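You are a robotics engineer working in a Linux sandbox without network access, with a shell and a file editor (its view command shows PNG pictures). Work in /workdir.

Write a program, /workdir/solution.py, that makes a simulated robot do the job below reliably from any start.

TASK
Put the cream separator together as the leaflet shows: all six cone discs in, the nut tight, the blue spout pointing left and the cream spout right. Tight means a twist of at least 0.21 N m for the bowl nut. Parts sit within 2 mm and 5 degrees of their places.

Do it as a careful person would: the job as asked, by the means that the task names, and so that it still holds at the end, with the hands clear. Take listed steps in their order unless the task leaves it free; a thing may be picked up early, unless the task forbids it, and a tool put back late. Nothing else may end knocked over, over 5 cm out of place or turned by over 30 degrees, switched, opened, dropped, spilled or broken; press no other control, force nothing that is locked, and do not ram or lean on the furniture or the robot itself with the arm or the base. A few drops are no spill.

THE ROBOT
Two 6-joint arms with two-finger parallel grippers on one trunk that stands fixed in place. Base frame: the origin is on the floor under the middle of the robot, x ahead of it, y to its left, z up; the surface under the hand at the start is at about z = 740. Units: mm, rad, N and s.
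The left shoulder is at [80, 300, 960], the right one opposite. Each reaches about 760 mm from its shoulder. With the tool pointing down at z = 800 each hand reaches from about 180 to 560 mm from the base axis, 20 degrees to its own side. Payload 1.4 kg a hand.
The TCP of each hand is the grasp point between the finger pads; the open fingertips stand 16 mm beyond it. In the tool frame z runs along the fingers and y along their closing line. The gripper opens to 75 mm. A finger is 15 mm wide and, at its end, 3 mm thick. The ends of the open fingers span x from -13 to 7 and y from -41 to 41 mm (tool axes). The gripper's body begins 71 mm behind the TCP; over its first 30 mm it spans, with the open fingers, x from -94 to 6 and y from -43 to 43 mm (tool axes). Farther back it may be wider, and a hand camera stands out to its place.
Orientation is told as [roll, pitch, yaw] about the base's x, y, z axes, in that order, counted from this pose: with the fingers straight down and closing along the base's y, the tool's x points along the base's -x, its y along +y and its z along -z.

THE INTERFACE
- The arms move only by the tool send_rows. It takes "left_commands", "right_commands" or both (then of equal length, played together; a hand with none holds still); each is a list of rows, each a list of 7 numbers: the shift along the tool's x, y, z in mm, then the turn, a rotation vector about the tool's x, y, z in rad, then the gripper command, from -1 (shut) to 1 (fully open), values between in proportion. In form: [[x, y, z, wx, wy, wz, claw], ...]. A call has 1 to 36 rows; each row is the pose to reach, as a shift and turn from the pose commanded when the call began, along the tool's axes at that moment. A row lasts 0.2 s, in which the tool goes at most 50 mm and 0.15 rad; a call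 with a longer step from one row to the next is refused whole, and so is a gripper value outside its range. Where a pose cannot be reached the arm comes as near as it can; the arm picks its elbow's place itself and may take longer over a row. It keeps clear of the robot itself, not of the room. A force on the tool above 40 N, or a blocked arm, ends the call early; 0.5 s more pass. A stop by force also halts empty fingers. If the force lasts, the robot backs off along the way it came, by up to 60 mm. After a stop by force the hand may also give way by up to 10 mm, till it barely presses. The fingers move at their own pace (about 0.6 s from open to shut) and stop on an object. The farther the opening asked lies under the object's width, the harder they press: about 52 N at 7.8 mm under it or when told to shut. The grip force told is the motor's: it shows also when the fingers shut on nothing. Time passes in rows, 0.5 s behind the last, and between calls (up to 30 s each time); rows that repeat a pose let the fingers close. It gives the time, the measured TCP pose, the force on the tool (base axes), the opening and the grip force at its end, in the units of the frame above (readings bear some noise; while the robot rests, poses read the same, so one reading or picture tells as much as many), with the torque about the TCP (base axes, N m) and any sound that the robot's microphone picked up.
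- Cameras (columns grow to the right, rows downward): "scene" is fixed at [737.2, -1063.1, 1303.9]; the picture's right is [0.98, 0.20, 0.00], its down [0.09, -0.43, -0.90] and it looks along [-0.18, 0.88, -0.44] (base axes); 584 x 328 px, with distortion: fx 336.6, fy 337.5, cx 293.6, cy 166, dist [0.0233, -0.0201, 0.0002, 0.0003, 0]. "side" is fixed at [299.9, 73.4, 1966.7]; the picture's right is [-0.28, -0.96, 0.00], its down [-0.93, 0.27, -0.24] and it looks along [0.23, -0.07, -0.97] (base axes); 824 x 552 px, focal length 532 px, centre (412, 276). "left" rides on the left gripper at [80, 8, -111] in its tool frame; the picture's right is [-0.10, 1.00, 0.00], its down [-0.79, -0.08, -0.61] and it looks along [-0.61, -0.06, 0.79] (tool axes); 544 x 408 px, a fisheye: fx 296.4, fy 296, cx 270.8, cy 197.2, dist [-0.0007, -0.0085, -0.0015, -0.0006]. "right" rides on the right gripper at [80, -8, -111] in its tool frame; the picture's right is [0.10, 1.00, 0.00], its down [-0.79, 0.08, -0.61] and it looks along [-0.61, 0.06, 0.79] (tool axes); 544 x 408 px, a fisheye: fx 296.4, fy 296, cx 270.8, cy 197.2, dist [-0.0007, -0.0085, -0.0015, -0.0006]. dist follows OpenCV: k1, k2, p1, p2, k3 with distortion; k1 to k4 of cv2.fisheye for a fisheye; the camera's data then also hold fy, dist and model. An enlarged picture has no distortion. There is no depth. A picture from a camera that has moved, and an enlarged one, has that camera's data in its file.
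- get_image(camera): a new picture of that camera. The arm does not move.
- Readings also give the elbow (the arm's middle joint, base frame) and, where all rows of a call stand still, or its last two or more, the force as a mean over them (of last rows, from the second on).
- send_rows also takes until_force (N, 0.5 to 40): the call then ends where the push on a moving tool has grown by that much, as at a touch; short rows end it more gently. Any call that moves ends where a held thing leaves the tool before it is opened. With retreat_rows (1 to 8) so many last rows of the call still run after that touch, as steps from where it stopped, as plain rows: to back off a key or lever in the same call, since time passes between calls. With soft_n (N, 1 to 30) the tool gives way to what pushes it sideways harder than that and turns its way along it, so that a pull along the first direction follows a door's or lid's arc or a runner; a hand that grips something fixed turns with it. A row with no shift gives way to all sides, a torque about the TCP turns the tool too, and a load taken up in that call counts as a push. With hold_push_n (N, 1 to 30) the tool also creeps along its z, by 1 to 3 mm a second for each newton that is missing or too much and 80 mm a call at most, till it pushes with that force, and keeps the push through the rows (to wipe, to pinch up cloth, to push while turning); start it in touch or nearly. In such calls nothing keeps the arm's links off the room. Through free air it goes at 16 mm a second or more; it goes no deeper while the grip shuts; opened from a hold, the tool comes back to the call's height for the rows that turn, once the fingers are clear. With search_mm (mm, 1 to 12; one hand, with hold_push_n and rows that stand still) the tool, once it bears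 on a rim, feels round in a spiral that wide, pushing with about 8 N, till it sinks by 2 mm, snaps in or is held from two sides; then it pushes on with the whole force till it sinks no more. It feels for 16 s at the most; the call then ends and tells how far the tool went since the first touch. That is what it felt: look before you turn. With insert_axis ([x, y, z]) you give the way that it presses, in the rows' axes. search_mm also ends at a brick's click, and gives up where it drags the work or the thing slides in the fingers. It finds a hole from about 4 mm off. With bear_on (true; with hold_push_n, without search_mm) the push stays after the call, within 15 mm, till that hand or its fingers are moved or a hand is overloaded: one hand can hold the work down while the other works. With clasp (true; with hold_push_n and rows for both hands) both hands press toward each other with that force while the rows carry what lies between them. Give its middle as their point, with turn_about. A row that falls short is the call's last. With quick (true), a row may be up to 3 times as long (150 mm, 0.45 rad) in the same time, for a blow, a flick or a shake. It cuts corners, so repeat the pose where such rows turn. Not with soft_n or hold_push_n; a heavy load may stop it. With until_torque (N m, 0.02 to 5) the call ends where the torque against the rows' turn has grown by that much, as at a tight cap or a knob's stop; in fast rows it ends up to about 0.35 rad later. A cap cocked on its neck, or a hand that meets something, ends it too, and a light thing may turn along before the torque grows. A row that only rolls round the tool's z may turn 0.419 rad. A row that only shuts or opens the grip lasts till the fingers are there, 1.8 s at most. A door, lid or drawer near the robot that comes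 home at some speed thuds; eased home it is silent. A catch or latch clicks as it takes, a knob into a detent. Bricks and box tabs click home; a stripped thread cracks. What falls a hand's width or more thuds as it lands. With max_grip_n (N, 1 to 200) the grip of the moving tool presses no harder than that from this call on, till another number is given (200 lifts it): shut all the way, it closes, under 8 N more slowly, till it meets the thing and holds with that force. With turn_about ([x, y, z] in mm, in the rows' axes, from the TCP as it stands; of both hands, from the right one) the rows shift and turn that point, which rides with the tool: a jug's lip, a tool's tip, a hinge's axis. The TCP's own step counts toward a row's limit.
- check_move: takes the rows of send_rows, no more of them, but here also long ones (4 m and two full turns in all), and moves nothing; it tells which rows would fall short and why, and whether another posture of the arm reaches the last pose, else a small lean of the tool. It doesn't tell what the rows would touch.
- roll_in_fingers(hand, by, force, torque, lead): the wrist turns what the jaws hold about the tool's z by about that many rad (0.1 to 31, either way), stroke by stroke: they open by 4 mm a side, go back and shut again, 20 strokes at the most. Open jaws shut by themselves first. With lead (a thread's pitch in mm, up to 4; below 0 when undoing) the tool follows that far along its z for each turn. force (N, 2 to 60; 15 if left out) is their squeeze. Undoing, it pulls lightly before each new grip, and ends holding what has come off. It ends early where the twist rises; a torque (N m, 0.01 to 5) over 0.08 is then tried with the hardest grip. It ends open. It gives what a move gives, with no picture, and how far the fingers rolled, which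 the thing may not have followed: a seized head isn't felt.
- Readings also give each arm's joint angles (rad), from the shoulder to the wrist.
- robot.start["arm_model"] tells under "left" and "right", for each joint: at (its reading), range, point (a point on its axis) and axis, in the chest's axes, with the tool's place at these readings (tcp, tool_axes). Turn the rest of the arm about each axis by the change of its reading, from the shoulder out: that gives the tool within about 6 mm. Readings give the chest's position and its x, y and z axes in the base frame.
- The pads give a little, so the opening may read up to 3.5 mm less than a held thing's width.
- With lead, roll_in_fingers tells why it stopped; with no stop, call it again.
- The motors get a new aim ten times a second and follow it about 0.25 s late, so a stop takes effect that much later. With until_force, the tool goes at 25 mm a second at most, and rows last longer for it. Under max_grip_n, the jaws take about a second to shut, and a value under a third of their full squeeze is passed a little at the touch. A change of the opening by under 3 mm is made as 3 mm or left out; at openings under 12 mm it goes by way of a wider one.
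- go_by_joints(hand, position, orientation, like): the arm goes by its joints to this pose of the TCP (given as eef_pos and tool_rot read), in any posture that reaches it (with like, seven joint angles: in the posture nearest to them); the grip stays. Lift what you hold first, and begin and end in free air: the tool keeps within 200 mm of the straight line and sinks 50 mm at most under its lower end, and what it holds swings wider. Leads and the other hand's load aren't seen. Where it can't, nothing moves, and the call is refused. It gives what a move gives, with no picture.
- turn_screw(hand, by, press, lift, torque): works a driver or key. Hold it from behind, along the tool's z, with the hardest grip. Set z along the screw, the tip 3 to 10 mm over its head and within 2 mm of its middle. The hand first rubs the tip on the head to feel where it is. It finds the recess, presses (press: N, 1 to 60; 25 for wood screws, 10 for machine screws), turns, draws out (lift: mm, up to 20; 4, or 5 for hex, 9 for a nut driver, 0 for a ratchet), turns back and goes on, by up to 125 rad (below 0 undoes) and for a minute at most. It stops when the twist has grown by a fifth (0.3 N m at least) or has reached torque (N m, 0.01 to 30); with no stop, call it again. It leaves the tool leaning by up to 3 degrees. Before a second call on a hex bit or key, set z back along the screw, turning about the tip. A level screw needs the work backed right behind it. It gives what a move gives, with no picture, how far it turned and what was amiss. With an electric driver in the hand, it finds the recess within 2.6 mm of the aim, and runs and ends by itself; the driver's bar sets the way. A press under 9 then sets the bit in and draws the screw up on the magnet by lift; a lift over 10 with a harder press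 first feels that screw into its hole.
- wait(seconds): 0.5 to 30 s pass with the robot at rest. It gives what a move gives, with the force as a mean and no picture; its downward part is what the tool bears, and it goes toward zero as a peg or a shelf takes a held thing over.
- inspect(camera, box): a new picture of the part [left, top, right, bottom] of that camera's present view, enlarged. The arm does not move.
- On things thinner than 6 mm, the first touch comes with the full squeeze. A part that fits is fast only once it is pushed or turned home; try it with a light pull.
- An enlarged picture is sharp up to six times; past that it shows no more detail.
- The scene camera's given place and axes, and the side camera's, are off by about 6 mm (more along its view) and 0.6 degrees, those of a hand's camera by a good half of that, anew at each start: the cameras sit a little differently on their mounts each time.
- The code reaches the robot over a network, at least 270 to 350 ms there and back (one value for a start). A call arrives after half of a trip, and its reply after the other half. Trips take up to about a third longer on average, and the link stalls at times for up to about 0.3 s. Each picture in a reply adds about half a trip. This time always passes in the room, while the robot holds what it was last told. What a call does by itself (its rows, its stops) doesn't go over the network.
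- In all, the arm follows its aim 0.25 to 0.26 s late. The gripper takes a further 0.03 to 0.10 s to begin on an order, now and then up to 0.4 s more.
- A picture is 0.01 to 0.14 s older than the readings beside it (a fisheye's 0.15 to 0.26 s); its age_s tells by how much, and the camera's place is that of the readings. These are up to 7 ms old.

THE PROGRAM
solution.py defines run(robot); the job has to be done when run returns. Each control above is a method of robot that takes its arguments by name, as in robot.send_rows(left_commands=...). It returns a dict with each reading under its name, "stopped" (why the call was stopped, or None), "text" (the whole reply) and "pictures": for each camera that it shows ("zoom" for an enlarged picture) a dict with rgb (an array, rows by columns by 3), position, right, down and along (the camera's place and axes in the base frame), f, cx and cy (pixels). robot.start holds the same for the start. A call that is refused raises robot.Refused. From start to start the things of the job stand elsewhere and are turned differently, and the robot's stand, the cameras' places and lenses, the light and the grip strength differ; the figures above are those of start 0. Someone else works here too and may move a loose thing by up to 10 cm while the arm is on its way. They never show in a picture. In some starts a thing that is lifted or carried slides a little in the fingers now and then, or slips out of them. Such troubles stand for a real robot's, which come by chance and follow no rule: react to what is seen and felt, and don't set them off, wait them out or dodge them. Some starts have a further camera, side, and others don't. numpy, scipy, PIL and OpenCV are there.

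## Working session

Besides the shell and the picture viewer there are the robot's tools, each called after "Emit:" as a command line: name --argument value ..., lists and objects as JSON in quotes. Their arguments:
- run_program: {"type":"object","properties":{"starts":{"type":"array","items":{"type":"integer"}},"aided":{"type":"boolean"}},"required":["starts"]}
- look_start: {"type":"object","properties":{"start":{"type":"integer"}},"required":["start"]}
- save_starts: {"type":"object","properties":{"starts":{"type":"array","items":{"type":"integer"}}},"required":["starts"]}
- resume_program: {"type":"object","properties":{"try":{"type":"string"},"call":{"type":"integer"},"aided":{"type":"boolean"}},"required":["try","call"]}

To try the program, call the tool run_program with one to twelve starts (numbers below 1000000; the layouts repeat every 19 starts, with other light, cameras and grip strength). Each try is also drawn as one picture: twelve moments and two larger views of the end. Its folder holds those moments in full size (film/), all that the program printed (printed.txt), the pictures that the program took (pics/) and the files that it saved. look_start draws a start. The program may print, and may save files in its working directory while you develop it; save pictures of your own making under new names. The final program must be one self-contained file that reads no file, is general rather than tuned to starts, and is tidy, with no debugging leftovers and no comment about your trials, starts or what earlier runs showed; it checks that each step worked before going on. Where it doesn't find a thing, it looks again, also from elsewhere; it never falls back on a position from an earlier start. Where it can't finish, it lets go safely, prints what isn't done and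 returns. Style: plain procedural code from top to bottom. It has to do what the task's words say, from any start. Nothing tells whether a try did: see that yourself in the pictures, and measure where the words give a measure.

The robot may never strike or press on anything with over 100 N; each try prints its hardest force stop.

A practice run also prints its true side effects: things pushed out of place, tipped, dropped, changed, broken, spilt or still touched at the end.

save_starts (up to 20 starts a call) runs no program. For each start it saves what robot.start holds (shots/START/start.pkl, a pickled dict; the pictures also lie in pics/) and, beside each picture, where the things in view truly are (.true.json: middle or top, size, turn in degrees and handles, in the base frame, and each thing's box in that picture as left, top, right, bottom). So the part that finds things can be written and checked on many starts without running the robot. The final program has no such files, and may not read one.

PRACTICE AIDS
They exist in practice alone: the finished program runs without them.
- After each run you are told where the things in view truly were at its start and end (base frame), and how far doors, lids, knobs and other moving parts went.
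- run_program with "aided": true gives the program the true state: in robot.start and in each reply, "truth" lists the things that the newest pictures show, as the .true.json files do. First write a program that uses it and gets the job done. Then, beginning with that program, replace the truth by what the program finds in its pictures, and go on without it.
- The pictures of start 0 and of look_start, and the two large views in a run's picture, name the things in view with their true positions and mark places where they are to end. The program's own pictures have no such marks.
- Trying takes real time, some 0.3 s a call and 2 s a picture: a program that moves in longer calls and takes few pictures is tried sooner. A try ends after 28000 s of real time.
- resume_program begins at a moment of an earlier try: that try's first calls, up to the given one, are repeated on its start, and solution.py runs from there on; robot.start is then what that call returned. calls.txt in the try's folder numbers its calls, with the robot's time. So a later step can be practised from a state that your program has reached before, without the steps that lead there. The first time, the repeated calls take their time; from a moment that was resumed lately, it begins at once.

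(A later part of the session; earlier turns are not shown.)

```bash
cd /workdir; ls; cat dev/y6.py; wc -l src/*.py
```

```text
dev
pics
runs
shots
solution.py
src
start0
tmp
CP='world_445.pkl'
def run(robot):
    restore(robot,'/workdir/runs/035_start55/'+CP); name='milk spout'; DBG.quiet=True; DBG.save=False
    global let_go
    R={0:[],1:[],2:[]}
    def lg(h,n):
        way=GRIP[kind_of(n)]; a=(inverse(part_pose('base'))@part_pose(n))[:3,3]
        loosen(n,spread_of(.7,.7,.5,.5)); look_from_both(h,n); b=(inverse(part_pose('base'))@part_pose(n))[:3,3]; DBG.pre=(a,b)
        if V==2: follow(h,[tool_pose(h)]*6,np.linspace(0,1,6)[:,None]*[0,0,-WEIGHT[n]-0.5])
        if V==1: set_grip(h,way.opening)
        believe(n,None,part_pose(n),spread_of(2,4,2,2))
        if V==0: ease_off(h)
        if V!=1: set_grip(h,way.opening)
        move(h,drawn_in(h,raised(tool_pose(h),way.top-way.low+25)),step=15)
    old=let_go; let_go=lg
    for trial in range(15):
        V=trial%3; step=plan(name)
        if step.spot is not None: print('relay'); break
        if take(step.hand,name,step.grip) and set_on(step.hand,name):
            check_seat(step.hand,name,part_pose(name)); T=local_pose(name); a,b=DBG.pre
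            R[V].append('%s%s>%s y%.0f'%(b[:2]-a[:2],b-[0,0,100],T[:2,3]-b[:2],yaw_of(T)/DEG))
    for v in R: print(v,*R[v],sep=' | ')
    let_go=old; DBG.quiet=False
    for n in ('milk spout','cream spout','chamber'): fit(n)
    name='float'; data=[]
    for trial in range(6):
        step=plan(name)
        if step.spot is not None: take(step.hand,name,step.grip); set_down(step.hand,name,step.spot); step=plan(name)
        if take(step.hand,name,step.grip) and set_on(step.hand,name):
            pre=(inverse(part_pose('base'))@part_pose(name))[:2,3]
            check_seat(step.hand,name,part_pose(name)); park('left'); park('right')
            p=world.robot.start['pictures']['side']; c=project(p,carry_points(inverse(camera_pose(p)),on_axis(220)[:3,3]))
            r=world.robot.inspect(camera='side',box=[int(c[0]-35),int(c[1]-35),int(c[0]+35),int(c[1]+35)])
            t={k:T[:2,3] for k,T,t in true_things(r['truth'])}
            data.append((r['pictures']['zoom'],part_pose('chamber'),part_pose('float')))
            print(step.hand,'pre',pre,'post',local_pose(name)[:2,3],'chamber',local_pose('chamber')[:2,3],'true',t.get('float'),t.get('chamber'))
    pickle.dump(data,open('side.pkl','wb'))
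   86 src/01_geometry.py
  129 src/02_shapes.py
  148 src/03_pictures.py
   39 src/04_arm.py
  154 src/05_belief.py
  148 src/06_seeing.py
  178 src/07_finding.py
  113 src/08_moving.py
  140 src/09_room.py
  212 src/10_planning.py
  380 src/11_handling.py
   98 src/12_job.py
 1825 total
```

Emit:
resume_program --try "035_start55" --call 445 --aided true

```text
start 55: the program ran to its end; ended at 2826 s after 777 calls; force stops 0; side effects: none; picture: runs/038_start55/film.png
truly, at the start (base frame, mm): sealing ring middle [429.0, 230.0, 762.0], turned -91.0 degrees; cone disc middle [427.0, 142.0, 769.0], turned -91.0 degrees; cone disc middle [425.0, 54.0, 769.0], turned -91.0 degrees; cone disc middle [423.0, -34.0, 769.0], turned -91.0 degrees; cone disc middle [519.0, 228.0, 769.0], turned -91.0 degrees; cone disc middle [517.0, 140.0, 769.0], turned -91.0 degrees; cone disc middle [515.0, 52.0, 769.0], turned -91.0 degrees; necked disc middle [513.0, -36.0, 778.0], turned -91.0 degrees; bowl hood middle [461.0, -180.0, 773.0], turned 29.0 degrees; milk spout middle [656.0, 102.0, 770.0], turned 98.0 degrees; cream spout middle [484.0, -338.0, 761.0], turned -159.0 degrees; float chamber middle [728.0, -409.0, 768.0], turned 84.0 degrees; float middle [411.0, -522.0, 752.0], turned -177.0 degrees; milk can middle [583.0, -658.0, 783.0], turned 157.0 degrees; bowl nut middle [367.0, -161.0, 746.0], turned -71.0 degrees; peg board middle [471.0, 97.0, 760.0], turned -91.0 degrees
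truly, at the end (base frame, mm): sealing ring middle [595.0, -199.0, 850.0], turned -122.0 degrees; cone disc middle [595.0, -200.0, 871.0], turned -123.0 degrees; cone disc middle [595.0, -200.0, 867.0], turned -140.0 degrees; cone disc middle [595.0, -200.0, 863.0], turned -117.0 degrees; cone disc middle [595.0, -200.0, 882.0], turned -114.0 degrees; cone disc middle [595.0, -200.0, 875.0], turned -135.0 degrees; cone disc middle [595.0, -200.0, 878.0], turned -149.0 degrees; necked disc middle [595.0, -200.0, 895.0], turned -114.0 degrees; bowl hood middle [594.0, -200.0, 885.0], turned 19.0 degrees; milk spout middle [596.0, -163.0, 870.0], turned 89.0 degrees; cream spout middle [595.0, -237.0, 897.0], turned -90.0 degrees; float chamber middle [595.0, -200.0, 940.0], turned 109.0 degrees; float middle [595.0, -201.0, 950.0], turned -107.0 degrees; milk can middle [583.0, -658.0, 783.0], turned 157.0 degrees; bowl nut middle [595.0, -200.0, 925.0], turned -26.0 degrees; peg board middle [471.0, 97.0, 760.0], turned -91.0 degrees
truly, parts that move: separator crank turns from 0 (shut) to 360 (open) degrees: -0 at the start, -0 to -0 on the way, -0 at the end
0 | [-0.2  0.6][-0.2  0.9  1.6]>[-1.1 -0. ] y90 | [-0. -0.][0.2 0.2 1.7]>[-0.9 -0.9] y89 | [0.1 0. ][ 0.4 -0.2  1.9]>[-0.6 -0.6] y90 | [-0.   0.4][0.  0.8 1.9]>[-0.8 -0.6] y89 | [0.2 0.3][0.6 0.2 0.9]>[ 0.1 -1. ] y90
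1 | [-0.3 -0.1][-0.3 -0.4  0.5]>[ 0.3 -0.4] y89 | [ 0.1 -0.3][ 0.5 -0.3  1.1]>[0.1 0.1] y89 | [0.2 0.6][0.6 0.7 0.8]>[-0.   0.1] y90 | [ 0.2 -0.9][ 0.2 -0.8  0.6]>[ 0.3 -0.7] y90 | [0.1 0.8][0.1 1.2 2.2]>[ 0.4 -0. ] y90
2 | [-0.3  1.3][-0.2  0.8  0.9]>[-0.3 -0.1] y89 | [-0.   0.2][-0.2  0.6  1. ]>[ 0.  -0.4] y90 | [ 0.2 -0.9][ 0.6 -0.8  2.2]>[-1.3 -0.4] y89 | [0.1 0.6][0.  0.8 2.3]>[-0.7 -0.1] y90 | [ 0.2 -0.8][ 0.3 -0.6  1.4]>[-0.3 -0.9] y89
right pre [-0.3 -0.2] post [ 0.1 -0. ] chamber [-0.5 -0.1] true [ 594. -201.] [ 595. -200.]
right pre [ 0.3 -0.1] post [ 0.5 -1.7] chamber [-0.7 -1.2] true [ 595. -201.] [ 595. -200.]
right pre [-0.6 -0.5] post [0.9 0.4] chamber [-0.5 -0. ] true [ 595. -200.] [ 595. -200.]
right pre [ 0.3 -0.1] post [1. 1.] chamber [-0.5  0.3] true [ 595. -200.] [ 595. -200.]
right pre [ 0.1 -0.1] post [ 1.9 -1.1] chamber [-0.3 -0.9] true [ 595. -201.] [ 595. -200.]
right pre [ 1.  -0.7] post [1.3 0.3] chamber [-1.4 -0.1] true [ 595. -201.] [ 595. -200.]
```

```bash
cd /workdir; cat src/01*.py src/02*.py src/03*.py src/04*.py
```

```text
"""Puts the cream separator together. Units: mm, rad, N. Poses are 4 x 4 matrices."""
from types import SimpleNamespace

import cv2
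import numpy as np
from scipy.spatial.transform import Rotation

TABLE = 740.0
SIDE = {'left': 1.0, 'right': -1.0}
DOWN = np.diag([-1.0, 1.0, -1.0])
DEG = np.pi / 180


# ---------------------------------------------------------------- poses

def pose(place=(0, 0, 0), axes=np.eye(3)):
    T = np.zeros(np.broadcast_shapes(np.shape(place)[:-1], axes.shape[:-2]) + (4, 4))
    T[..., :3, :3], T[..., :3, 3], T[..., 3, 3] = axes, place, 1
    return T


def turn(vector):
    return cv2.Rodrigues(np.array(vector, float))[0]


def turn_vector(axes):
    return Rotation.from_matrix(axes).as_rotvec()


def spin(axis, angle):
    c, s = np.cos(angle), np.sin(angle)
    i, j = (axis + 1) % 3, (axis + 2) % 3
    R = np.zeros(np.shape(angle) + (3, 3))
    R[..., axis, axis], R[..., i, i], R[..., i, j], R[..., j, i], R[..., j, j] = 1, c, -s, s, c
    return R


def inverse(T):
    return pose(-T[:3, 3] @ T[:3, :3], T[:3, :3].T)


def carry_points(T, points):
    if T.ndim > 2:
        return points @ np.swapaxes(T[..., :3, :3], -1, -2) + T[..., None, :3, 3]
    return np.asarray(points, float) @ T[:3, :3].T + T[:3, 3]


def shifted(T, shift):
    return pose(T[..., :3, 3] + shift, T[..., :3, :3])


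def raised(T, height):
    return shifted(T, [0, 0, height])


def nudged(T, change):
    """T shifted by change[:3] and turned about its own origin by change[3:], in the outer frame's axes."""
    return pose(T[..., :3, 3] + change[:3], turn(change[3:]) @ T[..., :3, :3])


def difference(T, origin):
    return np.r_[T[:3, 3] - origin[:3, 3], turn_vector(T[:3, :3] @ origin[:3, :3].T)]


def wrap(angle):
    return (angle + np.pi) % (2 * np.pi) - np.pi


def yaw_of(T):
    return np.arctan2(T[1, 0], T[0, 0])


def lean_of(T):
    return np.arccos(np.clip(T[2, 2], -1, 1))


def circle(radius, height, count):
    angle = np.arange(count) * 2 * np.pi / count
    return np.c_[radius * np.cos(angle), radius * np.sin(angle), np.full(count, height)]


def tool_axes(tilt, heading):
    """Fingers tilted from straight down toward the heading, closing along a level line."""
    return spin(2, heading) @ spin(1, -tilt) @ DOWN


# ---------------------------------------------------------------- shapes of the parts
# Every part is a turned shape: (radius, height, edge weight) round its section, anticlockwise.

SECTION = {
    'base': [(0, 0, 0), (72, 0, .6), (72, 8, .6), (50, 16, 0), (43, 35, 0), (42, 94, 0), (61.5, 94, 1), (61.5, 106, 1),
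             (58.5, 106, .7), (58.5, 100, 0), (37, 100, 0), (37, 108, 1), (31, 108, .5), (31, 110.5, .7), (16, 128, .7),
             (8.85, 128, .5), (8.85, 186, .5), (7.35, 189, 1), (0, 189, 0)],
    'ring': [(31.6, 0, 1), (36, 0, 1), (36, 4, 1), (31.6, 4, 1)],
    'disc': [(28, 0, 0), (30, 0, 1), (30, 1.45, 1), (16, 18.1, 1), (9.5, 18.1, 1), (9.5, 16.5, 0), (15, 16.5, 0)],
    'necked disc': [(28, 0, 0), (30, 0, 1), (30, 1.45, 1), (16, 18.1, 1), (12.5, 18.1, .5), (12.5, 36.2, 1),
                    (9.5, 36.2, 1), (9.5, 16.5, 0), (15, 16.5, 0)],
    'hood': [(32, 0, 0), (35, 0, 1), (35, 30, 1), (16.5, 52, 1), (16.5, 67, 1), (9.45, 67, 1), (9.45, 50, 0),
             (32, 28, 0)],
    'nut': [(9.3, 0, 0), (15.1, 0, 1), (15.1, 12, 1), (9.3, 12, 1)],
    'milk spout': [(48, 0, 0), (57, 0, .5), (57, 6, 0), (61.5, 6, 1), (61.5, 42, 1), (58.45, 42, 1), (58.45, 9, 0),
                   (50.3, 8.6, .3), (33, 60, 1), (30.85, 60, 1)],
    'cream spout': [(49, 0, 0), (57, 0, .5), (57, 6, 0), (61.5, 6, 1), (61.5, 42, 1), (58.45, 42, 1), (58.45, 9.5, 0),
                    (51, 9.5, .3), (21, 42, 1), (18.76, 42, 1)],
    'chamber': [(0, 0, 0), (56.6, 0, .5), (56.6, 6, 0), (61.5, 6, 1), (61.5, 9, 1), (36, 26, 1), (36, 56, 1),
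                (33, 56, 1), (33, 26, .5), (0, 26, 0)],
    'float': [(0, 0.7, 0), (29, 0.7, 1), (29, 8.5, 1), (5.9, 12, .5), (5.9, 24.3, 1), (0, 24.3, 0)],
    'can': [(0, 0, 0), (31, 0, .3), (31, 8, 0), (38, 8, .01), (65.25, 24.5, .3), (81.1, 42.4, 1), (86.2, 84, .01),
            (88, 86, 1), (84.5, 86, 1), (78.5, 43.5, .3), (30, 9, 0), (0, 9, 0)],
    'tube': [(0, 0, 0), (7, 0, .01), (7, 68, .01), (5.6, 71.9, .01), (2.2, 74.4, .01), (0, 74.4, 0)],
    'board': [(0, 0, 0), (56, 0, 0), (56, 8, 0), (0, 8, 0)],
    'peg': [(0, 0, 0), (12, 0, 0), (12, 41, 0), (0, 41, 0)],
    'bar': [(0, 0, 0), (4.5, 0, 0), (4.5, 36, 0), (0, 36, 0)],
    'crank': [(0, 0, 0), (22, 0, 0), (22, 130, 0), (0, 130, 0)],
}
SECTION = {kind: np.array(rows, float) for kind, rows in SECTION.items()}
TUBE = pose((61.5, 0, 22), spin(1, np.pi / 2 + 0.134))
RADIUS = {kind: rows[:, 0].max() for kind, rows in SECTION.items()}
HEIGHT = {kind: rows[:, 1].max() for kind, rows in SECTION.items()}
DISCS = [f'disc {n}' for n in range(1, 7)]
ORDER = ['ring', *DISCS, 'necked disc', 'hood', 'nut', 'milk spout', 'cream spout', 'chamber', 'float', 'can']

# A finger's outline as the hand's camera sees it, in tool axes, y counted outward from its pad.
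FINGER_INNER = np.array([(6.7, 0, 14.6), (-4.6, 0, 14.9), (-19.5, 0, -2.8), (-32.2, 0, -24)])
FINGER_OUTER = np.array([(6.4, 2.7, 15), (6.4, 7.55, -11.9), (6.6, 16, -32.6), (6.5, 23, -48.9), (10.1, 22.7, -58.9)])


def kind_of(name):
    return 'disc' if name in DISCS else name


def solids(kind, T):
    """The turned shapes that make up a part, each with its pose."""
    return [(kind, T), ('tube', T @ TUBE)] if kind.endswith('spout') else [(kind, T)]


def hidden(points, eye, section):
    """Which points a turned shape hides from the eye (all in the shape's frame)."""
    sight = eye - points
    r0, z0 = section[:, 0:1], section[:, 1:2]
    r1, z1 = np.roll(r0, -1), np.roll(z0, -1)
    z1 = np.where(np.abs(z1 - z0) < 0.02, z0 + 0.02, z1)
    slope = (r1 - r0) / (z1 - z0)
    u, v = r0 + slope * (points[:, 2] - z0), slope * sight[:, 2]
    a = (sight[:, :2] ** 2).sum(1) - v * v
    b = (points[:, :2] * sight[:, :2]).sum(1) - u * v
    c = (points[:, :2] ** 2).sum(1) - u * u
    covered = np.zeros(len(points), bool)
    with np.errstate(all='ignore'):
        root = np.sqrt(b * b - a * c)
        for s in ((-b - root) / a, (-b + root) / a):
            z = points[:, 2] + s * sight[:, 2]
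            covered |= ((s > 0) & (s < 1) & ((z - z0) * (z - z1) < 0)).any(0)
    return covered


def turned_edges(kind, eye, step):
    """The edges of a turned shape that show from the eye: points, directions and weights in its frame."""
    section = SECTION[kind]
    corner, weight = section[:, :2], section[:, 2]
    run = np.roll(corner, -1, 0) - corner
    length = np.linalg.norm(run, axis=1)
    normal = np.c_[run[:, 1], -run[:, 0]] / length[:, None]
    rows = []
    for i in np.flatnonzero(weight):
        count = max(12, int(2 * np.pi * corner[i, 0] / step))
        angle = np.arange(count) * 2 * np.pi / count
        toward = np.c_[eye[0] * np.cos(angle) + eye[1] * np.sin(angle), np.full(count, eye[2])] - corner[i]
        crease = (toward @ normal[i] > 0) & (toward @ normal[i - 1] > 0)
        strength = weight[i] * np.where(crease, 0.05 if kind == 'ring' else 0.6, 1)
        rows.append(np.c_[angle, strength, np.tile(np.r_[corner[i], normal[i] + normal[i - 1], 0, 0, 1], (count, 1))])
        if normal[i, 0] < 0.2 or length[i] < 2 or not weight[(i + 1) % len(weight)]:
            continue
        graze = (normal[i] @ corner[i] - normal[i, 1] * eye[2]) / (normal[i, 0] * np.hypot(*eye[:2]) + 1e-9)
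        if abs(graze) < 0.98:
            count = max(1, int(length[i] / step))
            along = corner[i] + (np.arange(count)[:, None] + 0.5) / count * run[i]
            for sign in (-1, 1):
                angle = np.arctan2(eye[1], eye[0]) + sign * np.arccos(graze)
                rows.append(np.c_[np.tile([angle, 1], (count, 1)), along,
                                  np.tile(np.r_[normal[i], run[i] / length[i], 0], (count, 1))])
    angle, strength, r, z, out_r, out_z, run_r, run_z, around = np.vstack(rows).T
    c, s = np.cos(angle), np.sin(angle)
    points = np.c_[r * c, r * s, z]
    shown = ~hidden(points + 0.1 * np.c_[out_r * c, out_r * s, out_z], eye, section)
    return points[shown], np.c_[run_r * c - around * s, run_r * s + around * c, run_z][shown], strength[shown]


def part_edges(kind, T, eye, step, blockers=()):
    """The edges of a part that show from the eye, past its own solids and the blockers, in the part's frame."""
    found = []
    for shape, local in solids(kind, np.eye(4)):
        points, directions, weights = turned_edges(shape, carry_points(inverse(T @ local), eye), step)
        world = carry_points(T @ local, points)
        shown = np.ones(len(points), bool)
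        for other, place in [s for s in solids(kind, T) if s[0] != shape] + list(blockers):
            back = inverse(place)
            shown &= ~hidden(carry_points(back, world + 0.002 * (eye - world)), carry_points(back, eye), SECTION[other])
        found.append((carry_points(local, points[shown]), directions[shown] @ local[:3, :3].T, weights[shown]))
    return [np.concatenate(column) for column in zip(*found)]


def finger_edges(opening):
    points, directions = [], []
    tip = FINGER_OUTER[0] * [1, 0, 1] + [[0, 0.5, 0], [0, 2, 0]]
    for line, counts in ((FINGER_INNER, (3, 10, 5)), (FINGER_OUTER, (10, 6, 3, 3)), (tip, (4,))):
        for a, b, count in zip(line, line[1:], counts):
            along = a + (np.arange(count)[:, None] + 0.5) / count * (b - a) + [0, opening / 2, 0]
            for sign in (1, -1):
                points.append(along * [1, sign, 1])
                directions.append(np.tile((b - a) / np.linalg.norm(b - a) * [1, sign, 1], (count, 1)))
    points = np.vstack(points)
    return points, np.vstack(directions), np.ones(len(points))


# ---------------------------------------------------------------- pictures and edges

BINS = 12


def project(picture, points):
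    """Pixels of points given in the camera's frame."""
    x, y, z = np.moveaxis(points, -1, 0)
    if picture.get('model') == 'fisheye':
        r = np.hypot(x, y) + 1e-9
        angle = np.arctan2(r, z)
        scale = angle * np.polyval([*picture['dist'][::-1], 1], angle ** 2) / r
    else:
        scale = 1 / np.maximum(z, 1)
        if picture.get('dist') is not None:
            scale = scale * np.polyval([*picture['dist'][1::-1], 1], np.minimum((x * x + y * y) * scale ** 2, 2))
    return np.stack([picture['f'] * x * scale + picture['cx'],
                     picture.get('fy', picture['f']) * y * scale + picture['cy']], -1)


def camera_pose(picture):
    u, _, vt = np.linalg.svd(np.array([picture['right'], picture['down'], picture['along']], float).T)
    return pose(picture['position'], u @ vt)


def sample(image, pixels):
    pixels = pixels.astype(np.float32)
    return cv2.remap(image, pixels[..., 0], pixels[..., 1], cv2.INTER_LINEAR, borderMode=cv2.BORDER_REPLICATE)


def find_edges(picture):
    """Adds a softened picture and maps of its thin edges, one for each direction."""
    soft = cv2.GaussianBlur(np.sqrt(picture['rgb'].astype(np.float32) + 4), (0, 0), 0.9)
    gx, gy = cv2.Sobel(soft, -1, 1, 0) / 8, cv2.Sobel(soft, -1, 0, 1) / 8
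    xx, xy, yy = [cv2.GaussianBlur(a.sum(2), (0, 0), 0.8) for a in (gx * gx, gx * gy, gy * gy)]
    size, angle = np.sqrt(np.hypot(xx - yy, 2 * xy)), 0.5 * np.arctan2(2 * xy, xx - yy)
    noise = float(np.percentile(np.sqrt(xx + yy), 35))
    grid = np.stack(np.meshgrid(np.arange(size.shape[1]), np.arange(size.shape[0])), -1).astype(np.float32)
    across = np.stack([np.cos(angle), np.sin(angle)], -1)
    near = {k: sample(size, grid + k * across) for k in (-3, -1, 1, 3)}
    sharp = size - 0.7 * np.minimum(near[3], near[-3])
    edge = (size >= np.maximum(near[1], near[-1])) * sharp ** 2 / (sharp ** 2 + (2 * noise + 0.03) ** 2)
    edge = edge / np.abs(across).max(2) * picture['free']
    off = [np.abs((angle * BINS / np.pi - k + BINS / 2) % BINS - BINS / 2) for k in range(BINS)]
    picture.update(soft=soft, noise=noise, levels={},
                   thin=[(edge * np.clip(1.5 - d, 0, 1)).astype(np.float32) for d in off])


def edge_level(picture, blur):
    """The edge maps spread by `blur` pixels, less their local mean so that clutter scores nothing."""
    if blur not in picture['levels']:
        shrink, maps = max(1, blur // 2), []
        for edge in picture['thin']:
            edge = edge[:edge.shape[0] // shrink * shrink, :edge.shape[1] // shrink * shrink]
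            edge = cv2.resize(edge, None, fx=1 / shrink, fy=1 / shrink, interpolation=cv2.INTER_AREA)
            edge = np.minimum(cv2.GaussianBlur(edge, (0, 0), blur / shrink) * blur * 2.5, 1)
            window = (8 * blur // shrink) | 1
            maps.append(np.pad(edge - 0.7 * cv2.blur(edge, (window, window)), 1))
        picture['levels'][blur] = shrink, np.array(maps)
    return picture['levels'][blur]


def edge_score(picture, blur, pixels, normals, weights):
    """How well outlines (one to each row of pixels) lie on the picture's edges, from 0 to about 0.7."""
    shrink, maps = edge_level(picture, blur)
    _, rows, columns = maps.shape
    direction = np.round(np.arctan2(normals[:, 1], normals[:, 0]) * BINS / np.pi).astype(np.int32) % BINS
    x = np.clip((pixels[..., 0] + 0.5) / shrink + 1, 0, columns - 1).astype(np.int32)
    y = np.clip((pixels[..., 1] + 0.5) / shrink + 1, 0, rows - 1).astype(np.int32)
    return maps.ravel()[(direction * rows + y) * columns + x] @ (weights / weights.sum()).astype(np.float32)


def drawn(picture, T, edges):
    """Edges of a body whose pose in the camera is T: pixels, normals, weights, and how the pixels move with T."""
    points = carry_points(T, edges[0])
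    pixels = project(picture, points)
    rows, columns = picture['free'].shape
    at = np.clip(np.round(pixels).astype(int), 0, [columns - 1, rows - 1])
    keep = picture['free'][at[:, 1], at[:, 0]] & (points[:, 2] > 5)
    points, pixels = points[keep], pixels[keep]
    slope = np.stack([project(picture, points + 0.05 * e) - pixels for e in np.eye(3)], -1) / 0.05
    along = np.einsum('nij,nj->ni', slope, edges[1][keep] @ T[:3, :3].T)
    normals = np.c_[along[:, 1], -along[:, 0]] / (np.linalg.norm(along, axis=1, keepdims=True) + 1e-9)
    moves = np.concatenate([slope, np.cross((points - T[:3, 3])[:, None], slope)], -1)
    return pixels, normals, edges[2][keep], moves


def best_few(guesses, scores, count, scale, gap):
    order = np.argsort(-scores)[:600]
    guesses, scores = guesses[order], scores[order]
    alive, kept = np.ones(len(order), bool), []
    while alive.any() and len(kept) < count:
        kept.append(np.argmax(alive))
        alive &= np.linalg.norm((guesses - guesses[kept[-1]]) * scale, axis=1) > gap
    return guesses[kept], scores[kept]


def search(picture, pixels, normals, weights, moves):
    """The best few changes, in standard deviations, that lay the outline on the picture's edges; coarse to fine."""
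    across = np.einsum('ni,nik->nk', normals, moves)
    values, modes = np.linalg.eigh((across * weights[:, None]).T @ across / weights.sum())
    reach = np.sqrt(np.maximum(values[-6:], 1e-9))
    modes = modes[:, -6:]
    flat = (moves @ modes).reshape(-1, len(reach)).T.astype(np.float32)
    pixels = pixels.astype(np.float32)

    def score(guesses, blur):
        placed = pixels + (guesses.astype(np.float32) @ flat).reshape(len(guesses), -1, 2)
        return edge_score(picture, blur, placed, normals, weights) - 0.004 * (guesses ** 2).sum(1)

    blur = 1
    while blur < 32 and np.prod(np.maximum(1, 5 * reach / blur)) > 6000:
        blur *= 2
    counts = np.maximum(1, np.round(5.2 * reach / blur)).astype(int)
    guesses = np.stack(np.meshgrid(*[(np.arange(n) - (n - 1) / 2) * 5.4 / n for n in counts]), -1)
    guesses = guesses.reshape(-1, len(reach))
    guesses = guesses[(guesses ** 2).sum(1) < 12]
    scores, count, dice = score(guesses, blur), 24, np.random.default_rng(0)
    while blur:
        guesses = best_few(guesses, scores, count, reach, 1.5 * blur)[0]
        finer = max(1, blur // 2)
        scores = score(guesses, finer)
        for spread in (0.6, 0.4, 0.25):
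            tries = dice.normal(size=(len(guesses), 50, len(reach))) * spread * np.minimum(blur / reach, 1.3)
            tries += guesses[:, None]
            results = score(tries.reshape(-1, len(reach)), finer).reshape(len(guesses), -1)
            better = results.max(1) > scores
            guesses[better] = tries[np.arange(len(guesses)), results.argmax(1)][better]
            scores = np.maximum(scores, results.max(1))
        blur, count = blur // 2, max(8, count * 2 // 3)
    return best_few(guesses, scores, 3, reach, 2)[0] @ modes.T


def edge_offsets(picture, pixels, normals, half):
    """How far along each normal the nearest clear edge lies, and how clear it is."""
    steps = np.arange(-half - 1, half + 2)
    line = pixels[:, None] + steps[:, None] * normals[:, None]
    sideways = np.c_[-normals[:, 1], normals[:, 0]][:, None]
    strip = sum(sample(picture['soft'], line + k * sideways) for k in (-2, -1, 0, 1, 2)) / 5
    contrast = np.linalg.norm(strip[:, 2:] - strip[:, :-2], axis=2)
    a, b, c = contrast[:, :-2], contrast[:, 1:-1], contrast[:, 2:]
    merit = ((b >= a) & (b > c)) * b / (b + 0.3) * np.exp(-0.5 * (steps[2:-2] / (0.6 * half)) ** 2)
    at = np.arange(len(merit)), merit.argmax(1)
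    a, b, c = a[at], b[at], c[at]
    offsets = steps[2:-2][at[1]] + np.clip(0.5 * (a - c) / np.minimum(a - 2 * b + c, -1e-6), -0.5, 0.5)
    return offsets, (merit[at] > 0) * b * b / (b * b + (3 * picture['noise'] + 0.08) ** 2)


# ---------------------------------------------------------------- the arms' geometry

UPPER_ARM, FOREARM, FOREARM_BEND = 264.0, np.hypot(60, 245), np.arctan2(-60, 245)
WRIST_TO_TCP = np.array([44, 0, 166.3])
CAMERA_ON_HAND = np.array([80.3, 8, -110.8])
JOINT_LOW = np.array([-2.5, -1.53, 0.04, -1.53, -1.53, -2.05])
JOINT_HIGH = np.array([2.5, 2.05, 3.05, 1.53, 1.53, 2.05])


def shoulder(hand):
    return np.array([60, 300 * SIDE[hand], 960])


def forward(joints):
    """The tool's pose, counted from the shoulder."""
    heading, lift, elbow, pitch, yaw, roll = joints
    swing = spin(2, heading)
    wrist = spin(1, lift + elbow + pitch)
    place = [20, 0, 0] + spin(1, lift)[:, 2] * UPPER_ARM + spin(1, lift + elbow) @ [-60, 0, 245] + wrist[:, 2] * 74
    axes = swing @ wrist @ spin(0, yaw) @ spin(2, roll)
    return pose(swing @ place + axes @ WRIST_TO_TCP, axes)


def backward(T):
    """The joints for tool poses counted from the shoulder, and how far the arm could still stretch."""
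    x, y, z = np.moveaxis(T[..., :3, 3] - T[..., :3, :3] @ WRIST_TO_TCP, -1, 0)
    heading = np.arctan2(y, x)
    M = spin(2, -heading) @ T[..., :3, :3]
    pitch = np.arctan2(M[..., 0, 2], M[..., 2, 2]) % (2 * np.pi)
    out, up = np.hypot(x, y) - 20 - 74 * np.sin(pitch), z - 74 * np.cos(pitch)
    span = np.hypot(out, up)
    bend = np.arccos(np.clip((span ** 2 - UPPER_ARM ** 2 - FOREARM ** 2) / (2 * UPPER_ARM * FOREARM), -1, 1))
    lift = np.arctan2(out, up) - np.arctan2(FOREARM * np.sin(bend), UPPER_ARM + FOREARM * np.cos(bend))
    elbow = bend - FOREARM_BEND
    joints = [heading, lift, elbow, pitch - lift - elbow, -np.arcsin(np.clip(M[..., 1, 2], -1, 1)),
              np.arctan2(M[..., 1, 0], M[..., 1, 1])]
    return np.stack(joints, -1), UPPER_ARM + FOREARM - span
```

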